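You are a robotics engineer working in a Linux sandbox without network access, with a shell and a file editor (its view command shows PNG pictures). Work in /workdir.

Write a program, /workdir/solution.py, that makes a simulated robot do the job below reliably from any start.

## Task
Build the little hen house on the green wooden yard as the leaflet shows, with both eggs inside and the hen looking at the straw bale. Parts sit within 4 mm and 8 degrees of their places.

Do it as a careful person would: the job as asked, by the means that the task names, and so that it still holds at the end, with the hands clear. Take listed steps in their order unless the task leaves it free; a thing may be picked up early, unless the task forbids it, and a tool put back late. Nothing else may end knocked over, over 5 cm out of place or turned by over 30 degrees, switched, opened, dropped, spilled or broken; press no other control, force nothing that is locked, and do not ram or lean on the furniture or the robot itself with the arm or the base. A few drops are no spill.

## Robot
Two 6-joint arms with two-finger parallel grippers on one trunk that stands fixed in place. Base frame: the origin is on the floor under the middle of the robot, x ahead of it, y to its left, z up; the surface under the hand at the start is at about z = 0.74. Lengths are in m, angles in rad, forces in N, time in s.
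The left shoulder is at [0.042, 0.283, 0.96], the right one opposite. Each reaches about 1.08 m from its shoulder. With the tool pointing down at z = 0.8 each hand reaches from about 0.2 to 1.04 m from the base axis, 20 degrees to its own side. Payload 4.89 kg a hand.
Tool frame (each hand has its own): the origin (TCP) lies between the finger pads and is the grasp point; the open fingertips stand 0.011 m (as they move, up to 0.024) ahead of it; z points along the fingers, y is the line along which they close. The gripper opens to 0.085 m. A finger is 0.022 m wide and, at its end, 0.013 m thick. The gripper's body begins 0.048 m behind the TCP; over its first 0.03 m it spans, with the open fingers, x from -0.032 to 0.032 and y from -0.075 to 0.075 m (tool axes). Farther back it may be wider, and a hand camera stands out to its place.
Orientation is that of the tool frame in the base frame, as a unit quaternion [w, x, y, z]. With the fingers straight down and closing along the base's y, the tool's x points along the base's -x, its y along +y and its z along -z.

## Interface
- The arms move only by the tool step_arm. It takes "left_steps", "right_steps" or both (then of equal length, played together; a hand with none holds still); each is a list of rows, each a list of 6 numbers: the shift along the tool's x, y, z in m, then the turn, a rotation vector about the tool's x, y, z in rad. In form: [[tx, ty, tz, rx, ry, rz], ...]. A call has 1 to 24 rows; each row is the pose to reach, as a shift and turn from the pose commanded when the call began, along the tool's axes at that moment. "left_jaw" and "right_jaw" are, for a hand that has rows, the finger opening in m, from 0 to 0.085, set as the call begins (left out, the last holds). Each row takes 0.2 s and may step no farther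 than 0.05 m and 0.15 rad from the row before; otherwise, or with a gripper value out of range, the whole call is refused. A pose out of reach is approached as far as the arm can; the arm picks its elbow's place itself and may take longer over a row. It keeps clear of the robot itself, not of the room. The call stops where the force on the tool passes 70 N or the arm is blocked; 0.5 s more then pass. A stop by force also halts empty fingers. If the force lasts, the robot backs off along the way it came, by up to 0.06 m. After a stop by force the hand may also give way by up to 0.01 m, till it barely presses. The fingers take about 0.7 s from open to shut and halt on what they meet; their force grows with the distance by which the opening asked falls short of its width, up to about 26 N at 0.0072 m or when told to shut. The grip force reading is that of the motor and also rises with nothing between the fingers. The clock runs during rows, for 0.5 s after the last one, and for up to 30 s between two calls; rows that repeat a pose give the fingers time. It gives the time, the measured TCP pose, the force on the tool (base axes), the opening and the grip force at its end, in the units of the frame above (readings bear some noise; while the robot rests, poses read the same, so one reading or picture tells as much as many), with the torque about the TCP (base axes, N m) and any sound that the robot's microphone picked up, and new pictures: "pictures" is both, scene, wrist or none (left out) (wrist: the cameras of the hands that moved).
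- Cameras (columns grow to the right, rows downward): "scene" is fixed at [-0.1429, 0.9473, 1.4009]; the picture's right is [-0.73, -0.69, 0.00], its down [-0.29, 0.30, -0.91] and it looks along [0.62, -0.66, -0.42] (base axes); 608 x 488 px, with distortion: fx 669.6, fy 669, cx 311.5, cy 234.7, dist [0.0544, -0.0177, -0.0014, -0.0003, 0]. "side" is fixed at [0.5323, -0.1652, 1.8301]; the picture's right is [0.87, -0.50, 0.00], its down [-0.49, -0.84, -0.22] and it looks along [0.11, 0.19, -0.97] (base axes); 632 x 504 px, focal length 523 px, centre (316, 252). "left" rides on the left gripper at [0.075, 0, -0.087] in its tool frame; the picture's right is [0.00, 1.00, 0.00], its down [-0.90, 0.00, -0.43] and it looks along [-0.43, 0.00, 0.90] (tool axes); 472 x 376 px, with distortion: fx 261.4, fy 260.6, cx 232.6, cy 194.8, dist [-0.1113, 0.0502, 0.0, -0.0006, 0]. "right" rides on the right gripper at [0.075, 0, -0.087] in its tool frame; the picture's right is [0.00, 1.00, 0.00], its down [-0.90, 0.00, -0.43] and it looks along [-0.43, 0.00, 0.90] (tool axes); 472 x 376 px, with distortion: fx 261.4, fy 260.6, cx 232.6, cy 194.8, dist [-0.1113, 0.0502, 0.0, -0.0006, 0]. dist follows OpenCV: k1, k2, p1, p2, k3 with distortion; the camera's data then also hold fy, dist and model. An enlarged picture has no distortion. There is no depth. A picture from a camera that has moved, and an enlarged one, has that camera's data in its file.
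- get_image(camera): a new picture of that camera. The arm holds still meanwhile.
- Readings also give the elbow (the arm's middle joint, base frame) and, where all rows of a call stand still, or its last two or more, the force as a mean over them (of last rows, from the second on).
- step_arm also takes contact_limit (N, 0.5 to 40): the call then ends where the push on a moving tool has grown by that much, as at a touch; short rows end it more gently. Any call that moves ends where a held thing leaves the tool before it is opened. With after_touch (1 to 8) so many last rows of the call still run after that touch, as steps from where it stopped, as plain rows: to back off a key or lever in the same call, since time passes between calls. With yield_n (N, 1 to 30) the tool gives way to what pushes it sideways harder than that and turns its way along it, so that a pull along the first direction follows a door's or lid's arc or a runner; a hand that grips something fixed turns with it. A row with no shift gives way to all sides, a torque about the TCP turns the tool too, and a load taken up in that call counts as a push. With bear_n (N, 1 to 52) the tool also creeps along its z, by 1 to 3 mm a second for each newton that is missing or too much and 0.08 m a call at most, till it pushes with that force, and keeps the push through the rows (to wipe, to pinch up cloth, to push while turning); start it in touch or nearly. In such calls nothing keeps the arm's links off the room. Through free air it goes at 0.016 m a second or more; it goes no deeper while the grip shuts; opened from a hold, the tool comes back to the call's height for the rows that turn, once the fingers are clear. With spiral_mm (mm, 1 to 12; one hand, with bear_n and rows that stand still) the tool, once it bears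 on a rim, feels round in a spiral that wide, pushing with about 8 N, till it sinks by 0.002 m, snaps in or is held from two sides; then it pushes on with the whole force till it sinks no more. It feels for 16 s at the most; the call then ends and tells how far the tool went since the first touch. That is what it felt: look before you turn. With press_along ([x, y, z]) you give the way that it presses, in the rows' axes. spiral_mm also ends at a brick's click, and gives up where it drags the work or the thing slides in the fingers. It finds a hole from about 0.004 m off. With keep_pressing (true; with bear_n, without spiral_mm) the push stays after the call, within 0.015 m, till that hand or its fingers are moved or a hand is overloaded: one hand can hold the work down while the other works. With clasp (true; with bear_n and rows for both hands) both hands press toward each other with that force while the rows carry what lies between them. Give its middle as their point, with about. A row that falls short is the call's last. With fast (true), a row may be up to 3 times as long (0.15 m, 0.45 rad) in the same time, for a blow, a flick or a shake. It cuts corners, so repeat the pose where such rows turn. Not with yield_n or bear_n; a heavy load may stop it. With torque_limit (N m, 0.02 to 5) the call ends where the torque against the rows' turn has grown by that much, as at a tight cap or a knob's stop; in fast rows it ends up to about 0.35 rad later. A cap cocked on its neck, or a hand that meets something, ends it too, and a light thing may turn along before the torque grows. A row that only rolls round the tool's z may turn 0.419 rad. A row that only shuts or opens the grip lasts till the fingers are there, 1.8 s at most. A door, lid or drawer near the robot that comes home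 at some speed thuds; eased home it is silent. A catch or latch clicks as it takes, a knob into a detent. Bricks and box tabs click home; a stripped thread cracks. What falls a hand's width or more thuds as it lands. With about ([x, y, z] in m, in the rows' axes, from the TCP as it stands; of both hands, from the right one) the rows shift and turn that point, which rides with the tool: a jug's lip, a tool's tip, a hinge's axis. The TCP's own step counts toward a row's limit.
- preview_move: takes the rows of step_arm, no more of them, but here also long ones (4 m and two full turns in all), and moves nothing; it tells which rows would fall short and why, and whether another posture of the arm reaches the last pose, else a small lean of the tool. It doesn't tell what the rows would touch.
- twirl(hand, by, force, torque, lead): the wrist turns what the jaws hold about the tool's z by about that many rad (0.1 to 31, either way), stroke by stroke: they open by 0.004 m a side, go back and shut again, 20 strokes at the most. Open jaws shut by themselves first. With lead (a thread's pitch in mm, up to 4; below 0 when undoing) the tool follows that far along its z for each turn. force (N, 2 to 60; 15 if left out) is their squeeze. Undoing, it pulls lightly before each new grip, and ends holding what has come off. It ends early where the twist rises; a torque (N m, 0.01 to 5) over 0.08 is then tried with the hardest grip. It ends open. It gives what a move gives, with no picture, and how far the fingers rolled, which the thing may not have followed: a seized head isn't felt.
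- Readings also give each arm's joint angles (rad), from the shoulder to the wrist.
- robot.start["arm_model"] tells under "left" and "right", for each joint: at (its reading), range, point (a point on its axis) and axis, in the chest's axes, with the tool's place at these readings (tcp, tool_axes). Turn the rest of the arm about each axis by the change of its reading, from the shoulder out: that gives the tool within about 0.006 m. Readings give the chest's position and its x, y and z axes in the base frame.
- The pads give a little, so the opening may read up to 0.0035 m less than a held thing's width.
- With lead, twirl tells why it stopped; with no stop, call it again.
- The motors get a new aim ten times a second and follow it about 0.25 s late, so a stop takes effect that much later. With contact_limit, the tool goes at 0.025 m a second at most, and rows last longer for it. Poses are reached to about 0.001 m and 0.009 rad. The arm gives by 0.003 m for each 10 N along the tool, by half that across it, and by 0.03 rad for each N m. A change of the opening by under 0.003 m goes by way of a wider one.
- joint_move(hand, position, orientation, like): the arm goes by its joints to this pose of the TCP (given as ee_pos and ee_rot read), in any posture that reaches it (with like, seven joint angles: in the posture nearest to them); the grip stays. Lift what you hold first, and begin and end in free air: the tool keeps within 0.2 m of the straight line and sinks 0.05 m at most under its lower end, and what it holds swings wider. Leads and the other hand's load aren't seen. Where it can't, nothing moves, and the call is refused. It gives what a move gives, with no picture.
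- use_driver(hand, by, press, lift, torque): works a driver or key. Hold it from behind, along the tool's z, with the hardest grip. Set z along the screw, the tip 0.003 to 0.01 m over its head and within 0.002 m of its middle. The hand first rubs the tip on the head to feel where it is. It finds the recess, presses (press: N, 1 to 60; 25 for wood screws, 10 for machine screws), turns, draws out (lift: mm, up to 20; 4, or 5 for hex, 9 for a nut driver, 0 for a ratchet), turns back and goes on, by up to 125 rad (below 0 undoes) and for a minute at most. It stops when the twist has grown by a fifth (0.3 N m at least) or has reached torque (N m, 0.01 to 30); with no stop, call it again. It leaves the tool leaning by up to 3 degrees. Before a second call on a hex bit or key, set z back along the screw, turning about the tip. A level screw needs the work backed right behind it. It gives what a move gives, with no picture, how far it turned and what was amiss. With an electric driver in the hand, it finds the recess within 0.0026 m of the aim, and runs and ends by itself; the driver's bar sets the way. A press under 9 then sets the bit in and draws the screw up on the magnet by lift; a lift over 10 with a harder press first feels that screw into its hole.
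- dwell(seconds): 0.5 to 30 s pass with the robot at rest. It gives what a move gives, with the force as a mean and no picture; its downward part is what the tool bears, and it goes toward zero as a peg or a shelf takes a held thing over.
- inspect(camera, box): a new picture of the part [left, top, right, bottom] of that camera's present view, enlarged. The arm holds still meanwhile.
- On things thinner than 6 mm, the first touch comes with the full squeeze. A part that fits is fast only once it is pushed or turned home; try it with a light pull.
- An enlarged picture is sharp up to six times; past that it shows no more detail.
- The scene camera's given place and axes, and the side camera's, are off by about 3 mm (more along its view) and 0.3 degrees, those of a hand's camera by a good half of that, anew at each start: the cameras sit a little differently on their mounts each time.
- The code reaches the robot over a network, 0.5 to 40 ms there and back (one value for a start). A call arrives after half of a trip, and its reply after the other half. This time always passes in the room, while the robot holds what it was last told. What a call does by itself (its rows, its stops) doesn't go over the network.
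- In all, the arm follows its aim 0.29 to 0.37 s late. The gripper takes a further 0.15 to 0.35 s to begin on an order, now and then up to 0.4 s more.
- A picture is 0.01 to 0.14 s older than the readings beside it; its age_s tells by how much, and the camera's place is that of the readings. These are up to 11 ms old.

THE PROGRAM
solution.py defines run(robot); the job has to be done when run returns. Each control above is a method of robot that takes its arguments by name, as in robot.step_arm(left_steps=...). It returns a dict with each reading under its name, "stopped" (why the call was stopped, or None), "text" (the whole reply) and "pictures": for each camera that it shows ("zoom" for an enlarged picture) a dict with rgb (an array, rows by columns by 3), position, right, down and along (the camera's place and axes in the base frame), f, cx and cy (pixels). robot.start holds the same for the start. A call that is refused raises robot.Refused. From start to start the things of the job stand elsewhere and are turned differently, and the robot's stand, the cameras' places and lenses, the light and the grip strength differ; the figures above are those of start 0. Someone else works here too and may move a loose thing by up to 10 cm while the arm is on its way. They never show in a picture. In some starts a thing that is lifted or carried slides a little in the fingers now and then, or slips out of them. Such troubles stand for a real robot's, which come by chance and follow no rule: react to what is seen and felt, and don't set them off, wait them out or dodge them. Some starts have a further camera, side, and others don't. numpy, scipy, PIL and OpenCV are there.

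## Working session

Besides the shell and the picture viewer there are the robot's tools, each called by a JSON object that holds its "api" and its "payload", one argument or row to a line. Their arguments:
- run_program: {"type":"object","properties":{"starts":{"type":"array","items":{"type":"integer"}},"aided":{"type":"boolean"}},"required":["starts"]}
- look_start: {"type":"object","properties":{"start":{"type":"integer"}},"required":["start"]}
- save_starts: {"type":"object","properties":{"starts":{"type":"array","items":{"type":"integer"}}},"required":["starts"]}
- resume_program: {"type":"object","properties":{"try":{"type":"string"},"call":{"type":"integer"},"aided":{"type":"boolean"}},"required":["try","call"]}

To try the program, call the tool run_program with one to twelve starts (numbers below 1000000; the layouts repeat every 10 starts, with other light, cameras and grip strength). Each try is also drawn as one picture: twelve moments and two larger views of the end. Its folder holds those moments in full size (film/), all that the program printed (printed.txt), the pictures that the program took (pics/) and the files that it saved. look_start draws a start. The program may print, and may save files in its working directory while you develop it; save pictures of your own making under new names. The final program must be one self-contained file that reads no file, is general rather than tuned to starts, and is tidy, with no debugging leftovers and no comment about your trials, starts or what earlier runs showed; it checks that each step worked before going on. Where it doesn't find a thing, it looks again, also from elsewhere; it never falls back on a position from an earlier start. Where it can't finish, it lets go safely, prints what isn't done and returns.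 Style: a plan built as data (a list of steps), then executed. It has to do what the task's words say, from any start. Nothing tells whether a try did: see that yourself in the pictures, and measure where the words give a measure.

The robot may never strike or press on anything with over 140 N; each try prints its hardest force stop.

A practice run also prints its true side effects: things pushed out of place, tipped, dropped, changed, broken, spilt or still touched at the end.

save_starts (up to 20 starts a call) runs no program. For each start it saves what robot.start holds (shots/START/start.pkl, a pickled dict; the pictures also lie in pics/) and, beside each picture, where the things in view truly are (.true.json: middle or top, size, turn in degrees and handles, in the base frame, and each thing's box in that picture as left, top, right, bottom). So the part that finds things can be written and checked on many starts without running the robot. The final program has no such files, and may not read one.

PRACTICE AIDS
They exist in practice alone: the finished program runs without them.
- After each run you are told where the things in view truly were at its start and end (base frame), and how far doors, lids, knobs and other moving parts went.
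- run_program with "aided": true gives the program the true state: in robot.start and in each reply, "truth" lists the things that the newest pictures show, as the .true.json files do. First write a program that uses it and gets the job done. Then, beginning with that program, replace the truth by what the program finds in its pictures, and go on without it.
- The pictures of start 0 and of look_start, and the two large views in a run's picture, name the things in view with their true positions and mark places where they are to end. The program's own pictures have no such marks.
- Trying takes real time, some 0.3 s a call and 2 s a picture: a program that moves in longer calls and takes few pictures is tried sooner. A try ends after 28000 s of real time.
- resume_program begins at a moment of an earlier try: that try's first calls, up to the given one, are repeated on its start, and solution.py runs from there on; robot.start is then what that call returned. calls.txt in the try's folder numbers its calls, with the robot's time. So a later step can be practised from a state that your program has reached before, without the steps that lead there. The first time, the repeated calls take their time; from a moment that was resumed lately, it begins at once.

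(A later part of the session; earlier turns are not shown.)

```bash
cd /workdir; cat src/30_vision.py
```

```text
# ---------------------------------------------------------------- pictures

# Typical tints of each colour: (red - green, yellow - blue) as shares of the brightness.
TINTS = {GREEN: [(-0.13, 0.12), (-0.25, 0.2)], BLUE: [(-0.11, -0.14)], GREY: [(0.005, -0.015)],
         WOOD: [(0.03, 0.09), (0.08, 0.125), (0.095, 0.155)], PINK: [(0.14, 0.01), (0.19, 0.025)],
         YELLOW: [(0.02, 0.25), (0.085, 0.26), (0.11, 0.33)], ORANGE: [(0.165, 0.17), (0.18, 0.23), (0.25, 0.28), (0.36, 0.19)]}


def shade_table():
    """For each colour and tint number, how likely the tint is to be that colour. The last number stands for darkness."""
    tints = np.array(list(itertools.product(np.linspace(-0.4, 0.6, 100), repeat=2)))
    apart = np.array([norm(tints[:, None] - TINTS[colour]).min(1) for colour in range(ANY)])
    weight = np.exp((apart.min(0) - apart) / 0.012)
    table = np.c_[weight / weight.sum(0), np.full(ANY, 0.45)]
    return np.vstack([table, np.ones(table.shape[1])]).astype(np.float32)


SHADES = shade_table()
DICE = np.random.default_rng(0)


def tint_numbers(rgb):
    red, green, blue = np.moveaxis(rgb, -1, 0)
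    total = red + green + blue + 0.03
    a, b = (np.clip((v / total + 0.4) * 99 + 0.5, 0, 99).astype(np.int16) for v in (red - green, (red + green) / 2 - blue))
    return np.where(total < 0.3, 10000, 100 * a + b)


class View:
    """An undistorted picture, where it was taken from (the axes are right, down and along) and the hands at the time."""

    def __init__(self, picture, matrix, camera, hands=()):
        self.pose, self.camera, self.hands = matrix, camera, list(hands)
        self.f, self.middle = picture['f'], np.array([picture['cx'], picture['cy']]) - 0.5
        self.rgb = np.asarray(picture['rgb'], np.float32) / 255
        self.size = np.array(self.rgb.shape[1::-1])
        if picture.get('dist') is not None:
            lens, plain = (np.array([[self.f, 0, self.middle[0]], [0, fy, self.middle[1]], [0, 0, 1]])
                           for fy in (picture['fy'], self.f))
            self.rgb = cv2.undistort(self.rgb, lens, np.array(picture['dist']), None, plain)
        self.rgb = cv2.GaussianBlur(self.rgb, (0, 0), 0.8)

    @property
    def eye(self):
        return self.pose[:3, 3]

    def scale(self, point):
        """Pixels per metre at a point."""
        return self.f / norm(point - self.eye)

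    def project(self, points):
        local = (np.asarray(points) - self.eye) @ self.pose[:3, :3]
        return self.f * local[..., :2] / np.maximum(local[..., 2:], 1e-3) + self.middle

    def rays(self, pixels):
        flat = (np.asarray(pixels) - self.middle) / self.f
        return unit(np.concatenate([flat, np.ones_like(flat[..., :1])], -1)) @ self.pose[:3, :3].T

    def holds(self, pixels, border=0):
        return np.all((pixels >= border) & (pixels <= self.size - 1 - border), axis=-1)

    def sample(self, image, pixels):
        return cv2.remap(image, pixels.astype(np.float32), None, cv2.INTER_LINEAR, borderMode=cv2.BORDER_REPLICATE)

    def lookup(self, image, pixels):
        column, row = np.moveaxis(np.clip(pixels + 0.5, 0, self.size - 1).astype(int), -1, 0)
        return image[row, column]

    def depths(self, things):
        """How far off the given things and the hands are at each pixel."""
        coarse = np.dstack(np.meshgrid(*[np.arange(1.5, length, 4) for length in self.size]))
        depth = cast(things + self.hands, self.eye, self.rays(coarse.reshape(-1, 2)))[0].reshape(coarse.shape[:2])
        return cv2.resize(np.minimum(depth, 9).astype(np.float32), tuple(self.size), interpolation=cv2.INTER_NEAREST)


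def views_of(thing, views):
    return [view for view in views if view.holds(view.project(thing.centre), -0.5 * thing.shape.radius * view.scale(thing.centre))]


# ---------------------------------------------------------------- fitting outlines to pictures

def outline(thing, view, scene, count):
    """Points on a thing's visible edges, their normals in the picture, the colours on either side, and their spacing."""
    eye = apply(inverse(thing.pose), view.eye)
    segments = []
    for solid in thing.shape.solids:
        one, other = (solid.normals @ eye + solid.offsets > 0)[solid.sides.T]
        sharp = np.einsum('ij,ij->i', *solid.normals[solid.sides.T]) < 0.85
        segments += [solid.edges[(one != other) | (one & sharp)]] + [hole.edges for hole in solid.holes]
    segments = apply(thing.pose, np.concatenate(segments))
    ends = view.project(segments)
    lengths = np.minimum(norm(ends[:, 1] - ends[:, 0]), 2000) + 1e-9
    total = np.cumsum(np.r_[lengths, 0])
    step = max(4.0, total[-1] / count)
    marks = np.arange(step / 2, total[-1], step)
    which = np.searchsorted(total, marks)
    share = ((total[which] - marks) / lengths[which])[:, None]
    points = segments[which, 0] * share + segments[which, 1] * (1 - share)
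    normals = unit(ends[which, 1] - ends[which, 0]) @ np.array([[0.0, 1.0], [-1.0, 0.0]])
    inside = view.holds(view.project(points), 6)
    points, normals = points[inside], normals[inside]
    pixels, reach = view.project(points), norm(points - view.eye)
    rays = view.rays(np.vstack([pixels - 1.5 * normals, pixels + 1.5 * normals]))
    seen = cast([thing] + [other for other in scene if other is not thing] + view.hands, view.eye, rays)
    depth, owner, colour, facing = (a.reshape(2, len(points), *a.shape[1:]) for a in seen)
    behind, leeway = np.minimum(depth, 9) - reach, 1 * MM + 8 * reach / view.f
    own = (owner == 0) & (np.abs(behind) < leeway)
    hits = rays.reshape(facing.shape) * np.minimum(depth, 9)[..., None]
    stepped = np.abs(((hits[0] - hits[1]) * facing).sum(2)).max(0) > 1.5 * MM
    differs = (colour[0] != colour[1]) | ((facing[0] * facing[1]).sum(1) < 0.85) | stepped
    keep = own.any(0) & (behind.min(0) > -leeway) & differs
    return points[keep], normals[keep], colour[:, keep], step


class Edges:
    """How well the picture matches each outline point of a thing, at each offset along the point's normal."""

    def __init__(self, thing, view, scene, search, count=700):
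        self.thing, self.view, self.scale = thing, view, view.scale(thing.centre)
        self.points, self.normals, colours, self.spacing = outline(thing, view, scene, count)
        self.local = apply(inverse(view.pose), self.points)
        self.reach = int(np.clip(search * self.scale, 3, 70)) + 4
        self.offsets = np.arange(-self.reach, self.reach + 1)
        self.usable = len(self.points) >= 8
        if not self.usable:
            return
        along = self.normals[:, None, ::-1] * (1, -1)
        pixels = view.project(self.points)[:, None] + self.normals[:, None] * self.offsets[:, None]
        strip = sum(view.sample(view.rgb, pixels + along * k) for k in (-1.5, 0, 1.5)) / 3
        self.slope = norm(np.gradient(strip, axis=1)) / (strip.mean(2) + 0.25)
        peak = (self.slope >= np.roll(self.slope, 1, 1)) & (self.slope > np.roll(self.slope, -1, 1))
        peak[:, :3] = peak[:, -3:] = False
        self.match = peak * view.holds(pixels) * self.slope ** 2 / (self.slope ** 2 + 0.035 ** 2)
        tints = tint_numbers(strip)
        for here, across, aside in ((colours[0], colours[1], 3), (colours[1], colours[0], -3)):
            beside = np.roll(tints, aside, 1)
            telling = (here == ANY) & ~np.isin(across, (GREY, WOOD, ANY))
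            agreement = SHADES[here[:, None], beside] - 0.6 * telling[:, None] * SHADES[across[:, None], beside]
            self.match *= np.minimum(0.25 + 1.2 * agreement, 1)

    def motion(self, frame):
        """Pixels along each normal for a twist of the points, given in a frame."""
        flat = self.local[:, :2] / self.local[:, 2:]
        gradient = np.c_[self.normals, -(self.normals * flat).sum(1)] * self.view.f / self.local[:, 2:]
        gradient = gradient @ self.view.pose[:3, :3].T @ frame[:3, :3]
        return np.c_[gradient, np.cross(apply(inverse(frame), self.points), gradient)]

    def nearest(self, expected, spread):
        """The offset of the likeliest edge near the expected one, and how far it is to be trusted."""
        likely = self.match / (1 + ((self.offsets - expected[:, None]) / spread) ** 2) ** 2
        rows, best = np.arange(len(likely)), np.clip(likely.argmax(1), 1, 2 * self.reach - 1)
        left, top, right = (self.slope[rows, best + k] for k in (-1, 0, 1))
        fine = np.clip(0.5 * (right - left) / np.maximum(2 * top - left - right, 1e-6), -0.5, 0.5)
        return self.offsets[best] + fine, likely[rows, best]

    def support(self, offsets, spread):
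        """The summed match for each row of offsets, where an edge counts within about a spread of pixels."""
        width = max(spread, 1.0)
        blurred = self.match @ np.exp(-0.5 * ((self.offsets[:, None] - self.offsets) / width) ** 2)
        columns = np.clip(offsets + self.reach + 0.5, 0, 2 * self.reach).astype(int)
        return np.minimum(blurred, 1)[np.arange(len(self.points)), columns].sum(1)


@dataclass(eq=False)
class Unknown:
    """A pose to be found. It may differ from its first value by about `slack` along the axes of `frame`."""
    frame: np.ndarray
    slack: np.ndarray
    things: list = ()
    views: list = ()
    twist: np.ndarray = field(default_factory=lambda: np.zeros(6))

    def advance(self, step):
        self.twist = self.twist + step
        change = pose(step[:3], from_rotvec(step[3:]))
        for thing in self.things:
            thing.pose = self.frame @ change @ inverse(self.frame) @ thing.pose
        for view in self.views:
            view.pose = view.pose @ change

    def motion(self, edges):
        if edges.thing in self.things:
            return edges.motion(self.frame)
        return -edges.motion(edges.view.pose) if edges.view in self.views else None


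def slack(shifts, turns):
    """Likely errors, from mm and degrees."""
    return np.r_[np.broadcast_to(shifts, 3) * MM, np.broadcast_to(turns, 3) * DEG]


def edges_of(things, views, scene, search, count=700):
    every = (Edges(thing, view, scene, search, count) for thing in things for view in views_of(thing, views))
    return [edges for edges in every if edges.usable]


def fit(things, views, scene, unknowns, searches):
    """Adjusts the unknowns till the things' outlines lie on the pictures' edges; searches are in mm."""
    stiffness = np.concatenate([1 / unknown.slack ** 2 for unknown in unknowns])
    for search in searches:
        blocks = []
        for edges in edges_of(things, views, scene, 2 * search * MM):
            motions = {k: motion for k, unknown in enumerate(unknowns) if (motion := unknown.motion(edges)) is not None}
            blocks.append((edges, [6 * k + i for k in motions for i in range(6)], np.hstack(list(motions.values()))))
        step, so_far = np.zeros(len(stiffness)), np.concatenate([unknown.twist for unknown in unknowns])
        for spread in search * MM * np.geomspace(1, 0.4, 6):
            normal, right = np.diag(stiffness), -stiffness * so_far
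            for edges, columns, motion in blocks:
                width = max(spread * edges.scale, 1.0)
                offset, weight = edges.nearest(motion @ step[columns], width)
                weighted = motion.T * (weight / (1 + len(weight) / 60) / (0.3 + 0.25 * width ** 2))
                normal[np.ix_(columns, columns)] += weighted @ motion
                right[columns] += weighted @ offset
            step = np.linalg.solve(normal, right)
        for k, unknown in enumerate(unknowns):
            unknown.advance(step[6 * k:6 * k + 6])


def align(thing, views, scene, unknown):
    """Tries many twists within the unknown's slack, and takes the one under which most outline points meet edges."""
    span = unknown.slack[:3].max() + unknown.slack[3:].max() * thing.shape.radius * 0.6
    strips = [(edges, edges.motion(unknown.frame)) for edges in edges_of([thing], views, scene, 2.5 * span, 250)]
    count = sum(len(edges.points) for edges, _ in strips) + 1
    twists = np.zeros((1, 6))
    for size in (1, 0.5, 0.25, 0.12):
        twists = np.vstack([twists, twists[DICE.integers(len(twists), size=700)] + DICE.normal(size=(700, 6)) * unknown.slack * size])
        score = sum(edges.support(twists @ motion.T, 0.3 * size * span * edges.scale) for edges, motion in strips) / count
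        twists = twists[np.argsort(0.006 * norm(twists / unknown.slack) ** 2 - score)[:25]]
    unknown.advance(twists[0])


@dataclass
class Likeness:
    """share: from 0 to 1, how well the pictures bear a pose out; weight: the mm of outline for it, less those against."""
    share: float
    weight: float


def likeness(thing, views, scene):
    strips = edges_of([thing], views, scene, 2 * MM, 400)
    found = [edges.nearest(np.zeros(len(edges.points)), max(2.0, 0.8 * MM * edges.scale))[1] for edges in strips]
    if not found:
        return Likeness(0.0, 0.0)
    lengths = np.concatenate([np.full(len(edges.points), edges.spacing / edges.scale / MM) for edges in strips])
    colours, agreement = [], []
    for edges in strips:
        corners = np.clip(edges.view.project(thing.corners), 0, edges.view.size - 1)
        pixels = DICE.uniform(corners.min(0), corners.max(0), (500, 2))
        others = [other for other in scene if other is not thing] + edges.view.hands
        _, owner, colour, _ = cast([thing] + others, edges.view.eye, edges.view.rays(pixels))
        colours += list(colour[owner == 0])
        agreement += list(SHADES[colour, tint_numbers(edges.view.lookup(edges.view.rgb, pixels))][owner == 0])
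    colours, agreement, found = np.array(colours), np.array(agreement), np.concatenate(found)
    filled = min([(agreement[colours == c].sum() + 5) / ((colours == c).sum() + 5) / (0.85 if c == thing.shape.colour else 0.5)
                  for c in set(colours)] + [1])
    return Likeness(filled * found.sum() / (len(found) + 10), (filled * found - 0.35) @ lengths)


def measure(thing, views, scene, leeway, axes=np.eye(3)):
    """Corrects a thing's pose from pictures, by about the leeway along the axes at most, and tells how well it then fits."""
    unknown = Unknown(pose(thing.centre, axes), leeway, [thing])
    align(thing, views, scene, unknown)
    fit([thing], views, scene, [unknown], (1.5, 0.7))
    return likeness(thing, views, scene)


# ---------------------------------------------------------------- searching pictures

def flat_guesses(shape, views, centre, extent, yaws):
    """Likely poses of a thing that stands level, from the rim of its face at the height of `centre`."""
    cell, body = 2.5 * MM, shape.solids[0]
    level = 0.0 if shape is LEAFLET else body.high[2]
    grid = centre + np.dstack(np.meshgrid(*[np.arange(-half, half, cell) for half in extent], [0]))
    ways = ring(1, sides=16)
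    total, seen = np.zeros((16, *grid.shape[:2]), np.float32), np.full(grid.shape[:2], 0.3, np.float32)
    for view in views:
        pixels = view.project(grid)
        clear = view.holds(pixels, 4) & (view.lookup(view.depths([]), pixels) > 1)
        clear = cv2.erode(clear.astype(np.uint8), np.ones((5, 5)))
        flat = view.sample(cv2.GaussianBlur(view.rgb, (0, 0), 0.3 * cell * view.f / (view.eye[2] - centre[2])), pixels)
        down, right, _ = np.gradient(flat) / (flat.mean(2, keepdims=True) + 0.25)
        slopes = np.array([norm(right * x + down * y) for x, y in ways[:8]])
        slopes = np.maximum(slopes - np.roll(slopes, 4, 0), 0)
        shade = SHADES[shape.colour, tint_numbers(flat)]
        for k, step in enumerate((2 * ways[:, ::-1]).round().astype(int)):
            inner, outer = np.roll(shade, step, (0, 1)), np.roll(shade, -step, (0, 1))
            total[k] += clear * slopes[k % 8] / (slopes[k % 8] + 0.1) * inner * (1 - outer * (shape.colour != WOOD))
        seen += clear
    evidence = [cv2.GaussianBlur(layer / seen, (0, 0), 0.9) for layer in total]
    rim = []
    for piece in (body, *body.holes):
        for a, b in piece.edges[np.all(np.abs(piece.edges[..., 2] - level) < 1e-6, axis=1)]:
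            outward = unit(np.cross(b - a, Z))
            outward *= np.sign(outward @ (a - piece.centre)) * (1 if piece is body else -1)
            count = int(norm(b - a) / (12 * MM))
            rim += [(a + (b - a) * (k + 0.5) / count, outward) for k in range(count)]
    points, normals = np.array(rim).transpose(1, 0, 2)
    border = int(norm(points).max() / cell) + 2
    evidence, (height, width), peaks = np.pad(evidence, ((0, 0), (border, border), (border, border))), seen.shape, []
    for yaw in yaws:
        steps = (apply(turn(Z, yaw), points) / cell).round().astype(int) + border
        layers = ((heading(normals.T) + yaw) / 22.5).round().astype(int) % 16
        score = sum(evidence[k, y:y + height, x:x + width] for k, (x, y, _) in zip(layers, steps))
        for _ in range(3):
            row, column = np.unravel_index(score.argmax(), score.shape)
            peaks.append((-score[row, column], pose(grid[row, column] - level * Z) @ turn(Z, yaw)))
            cv2.circle(score, (int(column), int(row)), 12, 0, -1)
    return distinct([matrix for _, matrix in sorted(peaks, key=lambda peak: peak[0])], 25 * MM, 15, 4)


def distinct(poses, distance, degrees, count, twins=(np.eye(4),)):
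    """The first few of the poses that differ from each other."""
    kept, copies = [], np.zeros((0, 4, 4))
    for matrix in poses:
        cosines = (np.einsum('kij,ij->k', copies[:, :3, :3], matrix[:3, :3]) - 1) / 2
        if not np.any((norm(copies[:, :3, 3] - matrix[:3, 3]) < distance) & (cosines > np.cos(degrees * DEG))):
            kept.append(matrix)
            copies = np.vstack([copies, matrix @ np.array(twins)])
            if len(kept) == count:
                break
    return kept


class Blots:
    """The patches of a colour in a view that the known things don't account for."""

    def __init__(self, view, colour, scene):
        self.view, self.depth = view, view.depths(scene)
        alike = [thing for thing in scene if any(solid.colour == colour for solid in thing.shape.solids)]
        known = cv2.dilate((view.depths(alike) < 9).astype(np.uint8), np.ones((9, 9))) > 0
        coloured = SHADES[colour, tint_numbers(view.rgb)] > 0.5
        self.mask, self.unsure = coloured & ~known, coloured & known
        self.distance = cv2.distanceTransform((~self.mask).astype(np.uint8), cv2.DIST_L2, 3)

    def misfit(self, points, tolerance):
        """From 0 where a point falls on a patch to 1 where it is well off; 0.5 where the view can't tell."""
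        pixels, reach = self.view.project(points), norm(points - self.view.eye)
        hidden = ~self.view.holds(pixels) | (self.view.lookup(self.depth, pixels) < reach - 5 * MM)
        off = np.minimum(self.view.lookup(self.distance, pixels) * reach / self.view.f / tolerance, 1)
        return np.where(hidden | self.view.lookup(self.unsure, pixels), np.minimum(off, 0.5), off)

    def patch(self, points):
        """The pixels of the patches that most of the points fall on."""
        labels = cv2.connectedComponents(self.mask.astype(np.uint8))[1]
        pixels = self.view.project(points)
        counts = np.bincount(self.view.lookup(labels, pixels) * self.view.holds(pixels))
        return np.argwhere(np.isin(labels, 1 + np.flatnonzero(counts[1:] > 0.08 * len(points))))[:, ::-1]


def spread_out(points, count):
    """Some of the points, as far from each other as may be."""
    chosen, apart = [], norm(points - points.mean(0))
    for _ in range(min(count, len(points))):
        chosen.append(points[apart.argmax()])
        apart = np.minimum(apart, norm(points - chosen[-1])) if len(chosen) > 1 else norm(points - chosen[-1])
    return np.array(chosen)


def colour_spots(part, blots, centre, extent):
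    """Clouds of points around `centre`, which is at the table's height, where the views agree on the part's colour."""
    points = []
    for blot in blots:
        pixels = np.argwhere(blot.mask)[:, ::-1]
        if len(pixels):
            rays = blot.view.rays(pixels[DICE.integers(len(pixels), size=min(len(pixels), 4000))])
            heights = centre[2] + np.minimum(DICE.exponential(0.04, len(rays)), 0.2)
            points += list(blot.view.eye + rays * ((heights - blot.view.eye[2]) / np.minimum(rays[:, 2], -0.05))[:, None])
    points = np.reshape(points, (-1, 3))
    points = points[np.all(np.abs(points - centre)[:, :2] < extent, axis=1)]
    misfits = np.array([blot.misfit(points, 3 * MM) for blot in blots])
    seen = (misfits < 0.5).sum(0)
    points = points[((misfits == 1).sum(0) <= 0.25 * seen) & (seen >= 2)]
    spots = []
    while len(points) >= 10 and len(spots) < 5:
        near = norm(points - points[DICE.integers(len(points), size=40), None]) < 1.2 * part.radius
        spots.append(points[near[near.sum(1).argmax()]])
        points = points[norm(points - spots[-1].mean(0)) > 1.3 * part.radius]
    return [spot for spot in spots if len(spot) >= 10]


def resting_turns(part, count):
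    """Rotations of a part: half of them lay it on a face of its hull, the others are any at all."""
    hull = ConvexHull(part.corners)
    sides = part.corners[hull.simplices]
    areas = norm(np.cross(sides[:, 1] - sides[:, 0], sides[:, 2] - sides[:, 0]))
    downs = hull.equations[DICE.choice(len(areas), count // 2, p=areas / areas.sum()), :3] + DICE.normal(size=(count // 2, 3)) * 0.03
    lying = from_rotvec(np.outer(DICE.uniform(-np.pi, np.pi, len(downs)), Z)) @ from_rotvec(swing(unit(downs), -Z))
    return np.concatenate([lying, Rotation.random(count // 2, random_state=DICE).as_matrix()])


def colour_guesses(part, blots, spot, floor):
    """Likely poses of a part, lying in any way, that cover a spot of its colour and no more."""
    probes = spread_out(np.vstack([Shape(solid).wire for solid in part.solids if solid.colour == part.colour]), 40) - part.centre
    ways, hull = ring(1, sides=12), part.corners[ConvexHull(part.corners).vertices] - part.centre
    patches = sorted([(blot, blot.patch(spot)) for blot in blots], key=lambda pair: -len(pair[1]))[:4]
    patches = [(blot, (pixels @ ways.T).max(0)) for blot, pixels in patches if len(pixels)]
    turns = resting_turns(part, 3000)
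    centres = spot.mean(0) + DICE.normal(size=(len(turns), 3)) * 0.15 * part.radius
    centres[::2, 2] = floor + 4 * MM - (turns[::2, 2] @ hull.T).min(1)
    for size in (1, 0.7, 0.5, 0.35, 0.25, 0.15, 0.1, 0.0):
        points = centres[:, None] + probes @ turns.transpose(0, 2, 1)
        tolerance = 2 * MM + (0.1 + 0.4 * size) * part.radius
        height = centres[:, 2] + (turns[:, 2] @ hull.T).min(1) - floor
        cost = 20 * np.maximum(-height, 0) + np.maximum(height - 0.01, 0)
        for blot, reach in patches:
            uncovered = (reach - (blot.view.project(points) @ ways.T).max(1)) / blot.view.scale(spot.mean(0))
            cost += (blot.misfit(points, tolerance).mean(1) + 0.5 * np.clip(uncovered / tolerance, 0, 1).mean(1)) / len(patches)
        best = [pose(centres[k], turns[k]) for k in np.argsort(cost)[:500]]
        best = np.array(distinct(best, 0.4 * part.radius, 30, 25, [pose(rotation=twin[:3, :3]) for twin in part.twins]))
        parents = np.r_[np.arange(len(best)), (DICE.uniform(size=1200) ** 1.5 * len(best)).astype(int)]
        twists = DICE.normal(size=(len(parents), 6)) * size * np.repeat([0.12 * part.radius, 0.2], 3)
        twists[:len(best)] = 0
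        centres, turns = best[parents, :3, 3] + twists[:, :3], from_rotvec(twists[:, 3:]) @ best[parents, :3, :3]
    return [matrix @ shift(*-part.centre) for matrix in best[:6]]


def rated(things, views, scene, leeway):
    """The things, each corrected from the pictures, with their likenesses; the best borne out comes first."""
    return sorted([(thing, measure(thing, views, scene, leeway)) for thing in things], key=lambda pair: -pair[1].weight)


def level_candidates(shape, views, scene, centre, extent, yaws):
    """Where a thing that stands level may be, with the face that has its rim at the height of `centre`."""
    leeway = slack(3, 2) if isinstance(shape, Part) else slack((3, 3, 2), (0.01, 0.01, 1.5))
    return rated([Thing(shape, guess) for guess in flat_guesses(shape, views, centre, extent, yaws)], views, scene, leeway)


def loose_candidates(part, views, scene, centre, extent):
    """Where a loose part may be, around a `centre` at the table's height."""
    if part.colour == WOOD:
        return level_candidates(part, views, scene, centre + 16 * MM * Z, extent, np.arange(-90, 90, 3))
    blots = [Blots(view, part.colour, scene) for view in views]
    guesses = [guess for spot in colour_spots(part, blots, centre, extent)[:3]
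               for guess in colour_guesses(part, blots, spot, centre[2])]
    return rated([Thing(part, guess) for guess in guesses], views, scene, slack(1 + 0.04 * part.radius / MM, 7))


def seated_parts(holder, views, scene):
    """The parts that stand in a holder's slots. They hide each other, so each slot is judged again with the others filled."""
    seats = [(part, holder.pose @ seat) for part, seats in SEATS[holder.shape].items() for seat in seats]
    slots = distinct([shift(*seat[:2, 3]) for _, seat in seats], 20 * MM, 1, len(seats))
    filled = [None] * len(slots)
    for index in 2 * list(range(len(slots))):
        others = scene + [thing for k, thing in enumerate(filled) if thing and k != index]
        options = [Thing(part, seat) for part, seat in seats if norm((seat - slots[index])[:2, 3]) < 20 * MM]
        thing, seen = rated(options, views, others, slack((1.2, 1.2, 0.6), 1.2))[0]
        filled[index] = thing if seen.share > 0.35 else None
    return [thing for thing in filled if thing]
```

```bash
cd /workdir; cat src/40_robot.py src/50_grasps.py
```

```text
# ---------------------------------------------------------------- the robot

DOWN = turn(Y, 180)
MOUNT = shift(0.075, 0, -0.087) @ turn(Y, -25.45) @ turn(Z, 90)
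OPEN = 0.085
LINK = 0.07     # no link of an arm reaches farther than this from its skeleton


class Trouble(Exception):
    """A step went wrong in a way that looking again may mend."""


class Chain:
    """The kinematics of a six-joint arm in its elbow-up posture."""

    def __init__(self, model, chest, sign):
        points, across = np.array(model['point']) + chest, np.array(model['axis'][1])
        self.sign, self.base, self.limits = sign, points[0], np.delete(model['range'], 2, axis=0)
        inboard = (self.base - points) @ across
        flat = points + inboard[:, None] * across
        self.upper, self.fore = norm(flat[3] - flat[1]), norm(flat[4] - flat[3])
        self.offset, self.wrist = inboard[5], norm((flat[6] - flat[5])[:2])
        self.hand = points[5, 2] - model['tcp'][2] - chest[2]

    def angles(self, tools):
        """The joint angles that come nearest to a tool pose, or to each of many."""
        x, y, z, position = np.moveaxis(tools[..., :3, :], (-1, -2), (0, 1))
        reach = (position.T - self.hand * z.T - self.base).T
        bearing = np.arctan2(reach[1], reach[0]) + np.arcsin(np.clip(self.offset / np.hypot(reach[0], reach[1]), -1, 1))

        def outward(vector):
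            return vector[0] * np.cos(bearing) + vector[1] * np.sin(bearing)

        pitch = np.arctan2(outward(z), -z[2])
        out, up = outward(reach) - self.wrist * np.cos(pitch), reach[2] - self.wrist * np.sin(pitch)
        elbow = np.arccos(np.clip((out ** 2 + up ** 2 - self.upper ** 2 - self.fore ** 2) / (2 * self.upper * self.fore), -1, 1))
        shoulder = np.arctan2(out, up) - np.arctan2(self.fore * np.sin(elbow), self.upper + self.fore * np.cos(elbow))
        tilt = np.arccos(np.clip(self.sign * (z[0] * np.sin(bearing) - z[1] * np.cos(bearing)), -1, 1))
        roll = np.arctan2(*(outward(axis) * np.cos(pitch) + axis[2] * np.sin(pitch) for axis in (y, -x)))
        return np.stack([-self.sign * bearing, shoulder, elbow, shoulder + elbow + pitch, tilt, -self.sign * roll], -1)

    def allows(self, angles, ease=1.0):
        """Whether the joints stay off their ends and the arm isn't stretched or folded, with an ease from 0 to 1."""
        inside = np.all(np.abs(angles - self.limits.mean(1)) < np.ptp(self.limits, axis=1) / 2 - 0.04 - 0.11 * ease, axis=-1)
        elbow, tilt = angles[..., 2], angles[..., 4]
        return inside & (elbow > 0.15 + 0.2 * ease) & (elbow < 2.5) & (np.abs(np.cos(tilt)) < 0.95 - 0.03 * ease)

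    def forward(self, angles):
        """The tool's pose and the arm's skeleton at some joint angles."""
        bearing, shoulder, elbow, roll = -self.sign * angles[0], angles[1], angles[1] + angles[2], -self.sign * angles[5]
        outward, across = np.array([np.cos(bearing), np.sin(bearing), 0]), np.array([-np.sin(bearing), np.cos(bearing), 0])
        joint = self.base + self.upper * (np.sin(shoulder) * outward + np.cos(shoulder) * Z)
        end = joint + self.fore * (np.sin(elbow) * outward + np.cos(elbow) * Z)
        axis, inboard = np.cos(angles[3] - elbow) * outward + np.sin(angles[3] - elbow) * Z, -self.offset * across
        z = np.sin(angles[4]) * np.cross(across, axis) - self.sign * np.cos(angles[4]) * across
        x = -np.cos(roll) * axis - np.sin(roll) * np.cross(z, axis)
        centre = end + inboard + self.wrist * axis
        skeleton = [self.base + inboard, joint + inboard, joint, end, end + inboard, centre, centre + 0.06 * z]
        return pose(centre + self.hand * z, np.c_[x, np.cross(z, x), z]), np.array(skeleton)


class Posture:
    """The space that an arm takes up, with its hand and what that holds."""

    def __init__(self, chain, angles, opening, held=None):
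        self.tool, skeleton = chain.forward(angles)
        self.balls = np.vstack([np.linspace(a, b, count, endpoint=False)
                                for a, b, count in zip(skeleton, skeleton[1:], (8, 2, 8, 3, 2, 2))] + [skeleton[-1]])
        self.things = [hand_at(self.tool, opening)] + ([Thing(held.shape, self.tool @ held.pose)] if held else [])

    def room(self, scene, limit):
        """The room between all this and some things, up to a limit."""
        for thing in self.things:
            limit = gap(thing, scene, limit)
        return link_room(self.balls[:17], self.things, link_room(self.balls, scene, limit))

    def arm_room(self, other, limit):
        """The room between the links of this arm and all of another one, and the other way round."""
        limit = min(limit, norm(self.balls[:, None] - other.balls).min() - 2 * LINK)
        return link_room(self.balls, other.things, link_room(other.balls, self.things, limit))


def link_room(balls, things, limit):
    for thing in things:
        if limit > 0 and norm(balls - thing.centre).min() < thing.shape.radius + LINK + limit:
            limit = thing.shape.clearance(apply(inverse(thing.pose), balls), limit + LINK) - LINK
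    return limit


class Arm:
    """One arm: its readings, its plain moves and its camera. `held` is the part in its fingers, in the tool frame."""

    def __init__(self, body, side, sign):
        self.body, self.side, self.sign = body, side, sign
        self.chain = Chain(body.reply['arm_model'][side], np.array(body.reply['chest position']), sign)
        self.aim, self.jaw, self.mount, self.held = self.tool, OPEN, MOUNT.copy(), None

    @property
    def other(self):
        return next(arm for arm in self.body.arms if arm is not self)

    @property
    def tool(self):
        reply = self.body.reply
        return pose(reply[f'{self.side}_ee_pos'], Rotation.from_quat(np.roll(reply[f'{self.side}_ee_rot'], -1)).as_matrix())

    @property
    def width(self):
        return self.body.reply[f'{self.side}_width']

    @property
    def now(self):
        return Posture(self.chain, self.chain.angles(self.tool), self.width, self.held)

    def posture(self, tool, opening, held=None, ease=1.0):
        """The arm at a tool pose; None where that is out of reach."""
        angles = self.chain.angles(tool)
        return Posture(self.chain, angles, opening, held) if self.chain.allows(angles, ease) else None

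    def follow(self, poses, jaw=None, rest=0, **options):
        """Goes through tool poses, and tells whether the arm stopped before the last one."""
        poses = list(poses) + [poses[-1]] * rest
        for first in range(0, len(poses), 24):
            steps = [inverse(self.aim) @ matrix for matrix in poses[first:first + 24]]
            rows = {f'{self.side}_steps': [np.r_[step[:3, 3], to_rotvec(step[:3, :3])].tolist() for step in steps]}
            if jaw is not None and first == 0:
                self.jaw = rows[f'{self.side}_jaw'] = float(np.clip(jaw, 0, OPEN))
            try:
                self.body.reply = reply = self.body.robot.step_arm(**rows, **options)
            except self.body.robot.Refused as refusal:
                raise Trouble(f'a move was refused: {refusal}') from refusal
            astray = reply['stopped'] or 'bear_n' in options or 'out of reach' in reply['text']
            self.aim = self.tool if astray else squared(self.aim @ steps[-1])
            if reply['stopped']:
                return True
        return False

    def slide(self, goal, pace=0.02, **options):
        """Goes straight to a pose, by a pace a row, and tells whether the arm stopped before it."""
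        twist = difference(goal, self.aim)
        rows = int(max(norm(twist[:3]) / pace, norm(twist[3:]) / 0.1)) + 1
        return self.follow([nudged(self.aim, twist * (k + 1) / rows) for k in range(rows)], **options)

    def settle(self, goal, tolerance, point=np.zeros(3)):
        """Corrects the aim till a point of the tool frame reads within a tolerance of where it is at the goal."""
        there = shift(*point)
        for _ in range(8):
            twist = difference(goal @ there, self.tool @ there)
            twist[3:] *= norm(twist[3:]) > 0.008
            if norm(twist[:3]) < tolerance and not twist[3:].any():
                return
            if self.slide(nudged(self.aim @ there, 0.75 * twist) @ inverse(there), rest=1):
                raise Trouble(f'the {self.side} arm was stopped')

    def set_jaw(self, opening):
        self.follow([self.aim], jaw=opening, rest=1)

    def check_hold(self):
        if self.width < 1.5 * MM or 'left the' in (self.body.reply['stopped'] or ''):
            raise Trouble(f'the {self.held.shape.name} slipped out of the fingers')

    def rise(self, scene):
        """Lifts the hand straight up for as long as it stands close to things."""
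        for _ in range(5):
            if self.now.room(scene, 0.01) < 5 * MM and self.posture(shift(z=0.025) @ self.aim, self.width, ease=0):
                self.slide(shift(z=0.025) @ self.aim, pace=0.005, contact_limit=15)

    def view(self, points=None):
        """A picture from the hand's camera, enlarged to show some points if they are given."""
        if points is None:
            picture = self.body.robot.get_image(camera=self.side)['pictures'][self.side]
        else:
            picture = self.body.robot.inspect(camera=self.side, box=self.box_around(points))['pictures']['zoom']
        axes = np.c_[picture['right'], picture['down'], picture['along']]
        tool = squared(pose(self.tool[:3, 3], axes @ MOUNT[:3, :3].T))
        return View(picture, tool @ self.mount, self.side, [hand_at(arm.tool, arm.width) for arm in self.body.arms])

    def box_around(self, points):
        lens = self.body.lenses[self.side]
        local, size = apply(inverse(self.tool @ self.mount), points), np.array(lens['rgb'].shape[1::-1])
        flat = np.clip(local[:, :2] / np.maximum(local[:, 2:], 0.01), -1, 1)
        k1, k2 = lens.get('dist', (0, 0))[:2]
        square = (flat ** 2).sum(1, keepdims=True)
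        pixels = np.clip(lens['f'] * flat * (1 + k1 * square + k2 * square ** 2) + (lens['cx'], lens['cy']), 0, size)
        half = size / 2 * np.clip(((np.ptp(pixels, axis=0) + 24) / size).max(), 1 / 6, 1)
        middle = np.clip((pixels.min(0) + pixels.max(0)) / 2, half, size - half)
        return np.r_[middle - half, middle + half].round().astype(int).tolist()


class Body:
    """The whole robot and its latest readings."""

    def __init__(self, robot):
        self.robot, self.reply, self.lenses = robot, robot.start, robot.start['pictures']
        self.arms = [Arm(self, 'left', 1), Arm(self, 'right', -1)]


# ---------------------------------------------------------------- ways through the air

def reachable(arm, tool):
    """The pose, drawn toward the arm's base as far as it takes to reach it."""
    inward = unit((arm.chain.base - tool[:3, 3]) * (1, 1, 0))
    poses = (shift(*inward * distance) @ tool for distance in np.arange(0, 0.3, 0.01))
    return next((matrix for matrix in poses if arm.chain.allows(arm.chain.angles(matrix))), tool)


def rows_through(chain, poses):
    """Joint angles in short steps through some poses. The first and last legs are straight, the others go by the joints."""
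    rows = []
    for leg, (start, end) in enumerate(zip(poses, poses[1:])):
        twist, one, other = difference(end, start), chain.angles(start), chain.angles(end)
        if len(poses) > 2 and leg in (0, len(poses) - 2):
            count = int(np.ceil(norm(twist[:3]) / 0.025))
            rows += [chain.angles(nudged(start, twist * (k + 1) / count)) for k in range(count)]
        else:
            tools = [chain.forward(angles)[0] for angles in np.linspace(one, other, 13)]
            steps = np.array([difference(a, b) for a, b in zip(tools, tools[1:])])
            count = int(12 * max(norm(steps[:, :3]).max() / 0.04, norm(steps[:, 3:]).max() / 0.13)) + 1
            rows += list(np.linspace(one, other, count + 1)[1:])
    return rows


def way(arm, goal, scene):
    """Tool poses that take an arm to a goal over the things of the scene and past the other arm; None if none do."""
    other = arm.other.now
    obstacles = scene + other.things

    def posture(angles):
        return Posture(arm.chain, angles, arm.width if arm.held else max(arm.width, arm.jaw), arm.held)

    def room(there, limit):
        return there.arm_room(other, there.room(obstacles, limit))

    def clear(angles):
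        there = posture(angles)
        wanted = min([0.015] + [0.7 * spare + 0.1 * norm(there.tool[:3, 3] - end.tool[:3, 3]) for end, spare in zip(ends, spares)])
        return arm.chain.allows(angles, -0.2) and room(there, wanted) > 0.999 * wanted

    ends = [posture(arm.chain.angles(tool)) for tool in (arm.aim, goal)]
    spares = [max(room(end, 0.025), 0) for end in ends]
    if not spares[1] or not arm.chain.allows(arm.chain.angles(goal), 0):
        return None
    top = max((thing.corners[:, 2].max() for thing in scene if thing.shape is not LEAFLET), default=0.95)
    lifts = [top - min(thing.corners[:, 2].min() for thing in end.things) for end in ends]
    ways = [[]] if norm(goal[:3, 3] - arm.aim[:3, 3]) < 0.05 else []
    for above in (0.03, 0.09, 0.16):
        up, down = (reachable(arm, shift(z=max(lift + above, 0)) @ end.tool) for end, lift in zip(ends, lifts))
        ways += [[up, down], [up, parking(arm), down]]
    for vias in ways:
        rows = rows_through(arm.chain, [arm.aim, *vias, goal])
        if all(clear(angles) for angles in rows):
            return [arm.chain.forward(angles)[0] for angles in rows]
    return None


def parking(arm):
    """Where a hand waits, high up and on its own side."""
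    return shift(0.5, 0.4 * arm.sign, 1.12) @ DOWN


def camera_at(eye, yaw, pitch):
    """The tool pose that puts the hand's camera at a place, looking toward yaw and by pitch off straight down."""
    tool = turn(Z, yaw) @ turn(Y, 25.45 - pitch) @ DOWN
    return shift(*eye - (tool @ MOUNT)[:3, 3]) @ tool


def viewpoints(arm, points, scene, eyes, distance):
    """Tool poses for a picture of some points, the best first: unhindered, and unlike the views from the given eyes."""
    centre, options = (points.min(0) + points.max(0)) / 2, []
    for yaw, pitch, reach in itertools.product(range(-180, 180, 20), (15, 35, 55), (distance, distance + 0.07)):
        direction = apply(turn(Z, yaw) @ turn(Y, -pitch), -Z)
        eye = centre - reach * direction
        tool = camera_at(eye, yaw, pitch + 10)
        if np.isfinite(cost := strain(arm, tool)):
            hidden = np.mean(cast(scene, eye, unit(points - eye))[0] < norm(points - eye) - 3 * MM)
            alike = sum(np.exp(-(angle(direction, unit(centre - other)) / 50) ** 2) for other in eyes)
            options.append((2 * hidden + alike + 2 * reach + 0.01 * cost + 0.001 * turn_between(tool, arm.aim), tool))
    return [tool for _, tool in sorted(options, key=lambda option: option[0])]


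def strain(arm, tools):
    """How awkward tool poses are for an arm: leaning, far off, or with the camera turned away; endless if out of reach."""
    lean, outward = angle(tools[..., :3, 2], -Z), (tools[..., :3, 3] - arm.chain.base) * (1, 1, 0)
    cost = 0.3 * lean + 30 * norm(outward) + 2 * (unit(outward) * tools[..., :3, 0]).sum(-1)
    return np.where(arm.chain.allows(arm.chain.angles(tools)) & (lean < 92), cost, np.inf)


# ---------------------------------------------------------------- grasps

BITES = np.array([2, 3, 4.5, 6, 8, 10, 13, 17, 22, 28, 36, 44]) * MM
SPREAD = 0.007      # how much wider than a part the fingers stand around it
STANDOFF = 0.06     # from how far back the hand comes in along its fingers
HOVER = 0.02        # how high over the rim of its place a part is held for measuring
ROOMY = 0.006       # more room than this around the hand is no better
CRAMP = 0.012       # divided by the room around the hand, this adds to a grasp's cost


@dataclass(eq=False)
class Grasp:
    """A tool pose in a part's frame, the width between the pads there, and how poor a hold it gives."""
    part: Part
    tool: np.ndarray
    width: float
    cost: float

    def fits(self):
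        """Whether the hand gets there without touching the part."""
        stages = [(0, 2 * MM)] + [(back, SPREAD) for back in (0, 0.012, 0.025, 0.04)]
        return all(gap(hand_at(self.tool @ shift(z=-back), self.width + spread), [Thing(self.part, np.eye(4))], 0.6 * MM) > 0.5 * MM
                   for back, spread in stages)


def pinch_grasps(part, shape, axis, width, middle):
    """The grasps that close along an axis on a part, or on a piece of it, from where its faces meet the pads."""
    balance = np.average([solid.centre for solid in part.solids], 0, [solid.volume for solid in part.solids])
    steps, up = np.arange(-shape.radius, shape.radius, MM), unit(np.cross(axis, X if abs(axis @ X) < 0.9 else Y))
    origin = shape.centre + axis * (axis @ (middle - shape.centre))
    contact = origin + (steps[:, None, None] * up + steps[:, None] * np.cross(axis, up)).reshape(-1, 3)
    for side in (axis, -axis):
        contact = contact[shape.distance(contact + side * (width / 2 - 0.6 * MM)) < 0]
        contact = contact[shape.distance(contact + side * (width / 2 + 0.6 * MM)) > 0]
    for degrees in range(0, 360, 15):
        axes = turn(axis, degrees)[:3, :3] @ np.c_[np.cross(axis, up), axis, up]
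        across, plane, deep = (contact @ axes).T
        for offset in (across.min() + across.max()) / 2 + np.arange(-6, 7) * max(4 * MM, part.radius / 7):
            strip = np.abs(across - offset) < 0.011
            if not strip.any() or not across.min() - 6 * MM < offset < across.max() + 6 * MM:
                continue
            for tip in deep[strip].min() + BITES[BITES < np.ptp(deep[strip]) + 8 * MM]:
                touched = contact[strip & (deep < tip) & (deep > tip - 0.037)]
                if len(touched) >= 12:
                    lever, off_pad = touched.mean(0) - balance, abs((touched.mean(0) @ axes)[0] - offset)
                    cost = 300 / np.sqrt(len(touched)) * (1 + norm(lever) / 0.05)
                    cost += (0.6 * abs(lever @ np.cross(axis, Z)) + off_pad) / MM
                    tool = pose(axes @ (offset, plane[0], tip - tip_depth(width)), axes)
                    yield from (Grasp(part, tool @ roll, width, cost) for roll in about_z(2))


@functools.cache
def grasp_stock(part):
    """A part's grasps on flat faces, and those on its round solids."""
    flat = [pinch_grasps(part, part, axis, width * MM, np.array(middle) * MM) for axis, width, middle in part.pinches]
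    rounds = [pinch_grasps(part, Shape(part.solids[index]), axis, width * MM, np.zeros(3)) for axis, width, index in part.rounds]
    return list(itertools.chain(*flat)), list(itertools.chain(*rounds))


def grasps(thing):
    """The ways to hold a part; those on round solids are turned to close level, as the part lies."""
    flat, rounds = grasp_stock(thing.shape)
    up = thing.pose[2, :3]
    level = turn(Z, heading(up) + 90 if abs(up[2]) < 0.95 else -heading(thing.pose[:3, 0]))
    return flat + [replace(grasp, tool=level @ grasp.tool) for grasp in rounds]


def grabs(thing):
    """Rough holds from above, on whatever lies between the pads, for a part that is too hemmed in for a proper grasp."""
    points, found = apply(thing.pose, thing.shape.wire), []
    for anchor, yaw, offset, bite in itertools.product(spread_out(points, 20), range(0, 180, 15), (-0.007, 0, 0.007), BITES[1:6:2]):
        tips = shift(*anchor) @ turn(Z, yaw) @ DOWN @ shift(offset, 0, bite)
        local = apply(inverse(tips), points)
        local = local[(np.abs(local[:, 0]) < 0.011) & (local[:, 2] < 0)]
        local = local[np.argsort(local[:, 1])]
        pieces = np.split(local, np.flatnonzero(np.diff(local[:, 1]) > 0.02) + 1)
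        piece = min(pieces, key=lambda piece: np.abs(piece[:, 1]).min())
        low, high = piece[0, 1], piece[-1, 1]
        one, other = (piece[np.abs(piece[:, 1] - side) < MM].mean(0) for side in (low, high))
        skew, margin = angle(unit(other - one), Y), min(-one[2], -other[2], 0.011 - abs(one[0]), 0.011 - abs(other[0]))
        if 2 * MM < high - low < OPEN - SPREAD and skew < 30 and margin > MM:
            tool = inverse(thing.pose) @ tips @ shift(0, (low + high) / 2, -tip_depth(high - low))
            cost = 1.5 * skew + 80 * MM / margin + 0.5 * norm(anchor - thing.centre) / MM
            found += [Grasp(thing.shape, tool @ roll, high - low, cost) for roll in about_z(2)]
    return found


def elbow_room(arm, tool, width, rise, scene, ease=1.0):
    """The room that an arm has at a grasp, on the way in along its fingers and rising by a height; 0 if out of reach."""
    stages = [(tool @ shift(z=-back), width + SPREAD) for back in (0, 0.015, 0.03, STANDOFF)]
    stages += [(shift(z=height) @ tool, width) for height in np.linspace(0, rise, int(rise / 0.015) + 2)]
    room = ROOMY
    for matrix, opening in stages:
        posture = arm.posture(matrix, opening, ease=ease)
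        room = posture.room(scene, room) if posture else 0
        if room < 0.7 * MM * ease:
            return 0
    return room


class Access:
    """What it costs an arm to hold a thing with each of some grasps, on the best of the thing's twins."""

    def __init__(self, arm, thing, choice, scene):
        self.arm, self.thing, self.grasps = arm, thing, choice
        self.others, self.rise = [other for other in scene if other is not thing], thing.shape.depth + HOVER
        self.tools = (thing.pose @ np.array(thing.shape.twins))[:, None] @ np.array([grasp.tool for grasp in choice])
        self.strains = np.maximum(strain(arm, self.tools), strain(arm, shift(z=self.rise) @ self.tools))
        self.least = self.strains.min(0) + CRAMP / ROOMY

    def best(self, index):
        """The cost and the twin for the grasp with this index; None if it can't be taken."""
        grasp, least, twin = self.grasps[index], np.inf, None
        for option in np.argsort(self.strains[:, index]):
            if self.strains[option, index] + CRAMP / ROOMY >= least - 1 or not grasp.fits:
                break
            room = elbow_room(self.arm, self.tools[option, index], grasp.width, self.rise, self.others)
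            if room and self.strains[option, index] + CRAMP / room < least:
                least, twin = self.strains[option, index] + CRAMP / room, self.thing.shape.twins[option]
        return None if twin is None else (least, twin)


@dataclass
class Pick:
    """An arm, a thing, and the grasp to take on one of its twins."""
    cost: float
    arm: Arm
    thing: Thing
    twin: np.ndarray
    grasp: Grasp

    @property
    def tool(self):
        return self.thing.pose @ self.twin @ self.grasp.tool


def best_picks(arms, things, scene, count, holds=grasps):
    """The best few unlike picks of the first of some things, with grasps that the arm can take on all of them."""
    every, found = holds(things[0]), []
    accesses = [[Access(arm, thing, every, scene) for thing in things] for arm in arms]
    bounds = np.array([[grasp.cost for grasp in every] + sum(access.least for access in row) for row in accesses])
    for which, index in zip(*np.unravel_index(np.argsort(bounds, axis=None)[:np.isfinite(bounds).sum()], bounds.shape)):
        arm, grasp = arms[which], every[index]
        if len(found) >= count and bounds[which, index] > found[count - 1].cost - 1:
            break
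        if count > 1 and any(pick.arm is arm and np.abs(pick.grasp.tool - grasp.tool).max(0) @ (0, 1, 1, 70) < 0.5 for pick in found):
            continue
        results = list(itertools.takewhile(bool, (access.best(index) for access in accesses[which])))
        if len(results) == len(things):
            found.append(Pick(grasp.cost + sum(cost for cost, _ in results), arm, things[0], results[0][1], grasp))
            found.sort(key=lambda pick: pick.cost)
    return found[:count]


def meeting(first, second, spots, scene):
    """A pose for a part, at one of the spots, where two arms can hold it; each is an (arm, tool on the part, width)."""
    rotations = Rotation.random(6000, random_state=DICE).as_matrix()
    poses = np.array([pose(spot, rotation) for spot, rotation in zip(itertools.cycle(spots), rotations)])
    costs = sum(np.maximum(strain(arm, poses @ tool), strain(arm, poses @ tool @ shift(z=-STANDOFF))) ** 2
                for arm, tool, _ in (first, second))
    for matrix in poses[np.argsort(costs)[:min(np.isfinite(costs).sum(), 150)]]:
        giving, taking = ([arm.posture(matrix @ tool @ shift(z=-back), width + SPREAD) for back in (0, STANDOFF)]
                          for arm, tool, width in (first, second))
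        if (all(one.arm_room(other, 0.03) > 0.025 for one in giving for other in taking)
                and all(posture.room(scene, 0.03) > 0.025 for posture in giving + taking)):
            return matrix
    return None


def relay(firsts, place, spots, scene):
    """A way from one of some picks to the place through the other hand: that pick, and the other hand's at their meeting."""
    seconds = {arm: best_picks([arm], [place], scene, 40) for arm in {first.arm.other for first in firsts}}
    pairs = [(first, second, twin) for first in firsts for second in seconds[first.arm.other] for twin in place.shape.twins]
    for first, second, twin in sorted(pairs, key=lambda pair: pair[0].cost + pair[1].cost):
        holds = [(pick.arm, turned @ pick.grasp.tool, pick.grasp.width) for pick, turned in ((first, first.twin), (second, twin))]
        giving, taking = ([hand_at(tool @ shift(z=-back), width + SPREAD) for back in (0, 0.02, 0.04)] for _, tool, width in holds)
        giving.append(hand_at(*holds[0][1:]))
        if all(gap(hand, giving, 4 * MM) > 3 * MM for hand in taking + [hand_at(*holds[1][1:])]):
            matrix = meeting(*holds, spots, scene)
            if matrix is not None:
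                return first, Pick(second.cost, second.arm, Thing(place.shape, matrix), twin, second.grasp)
    return None
```

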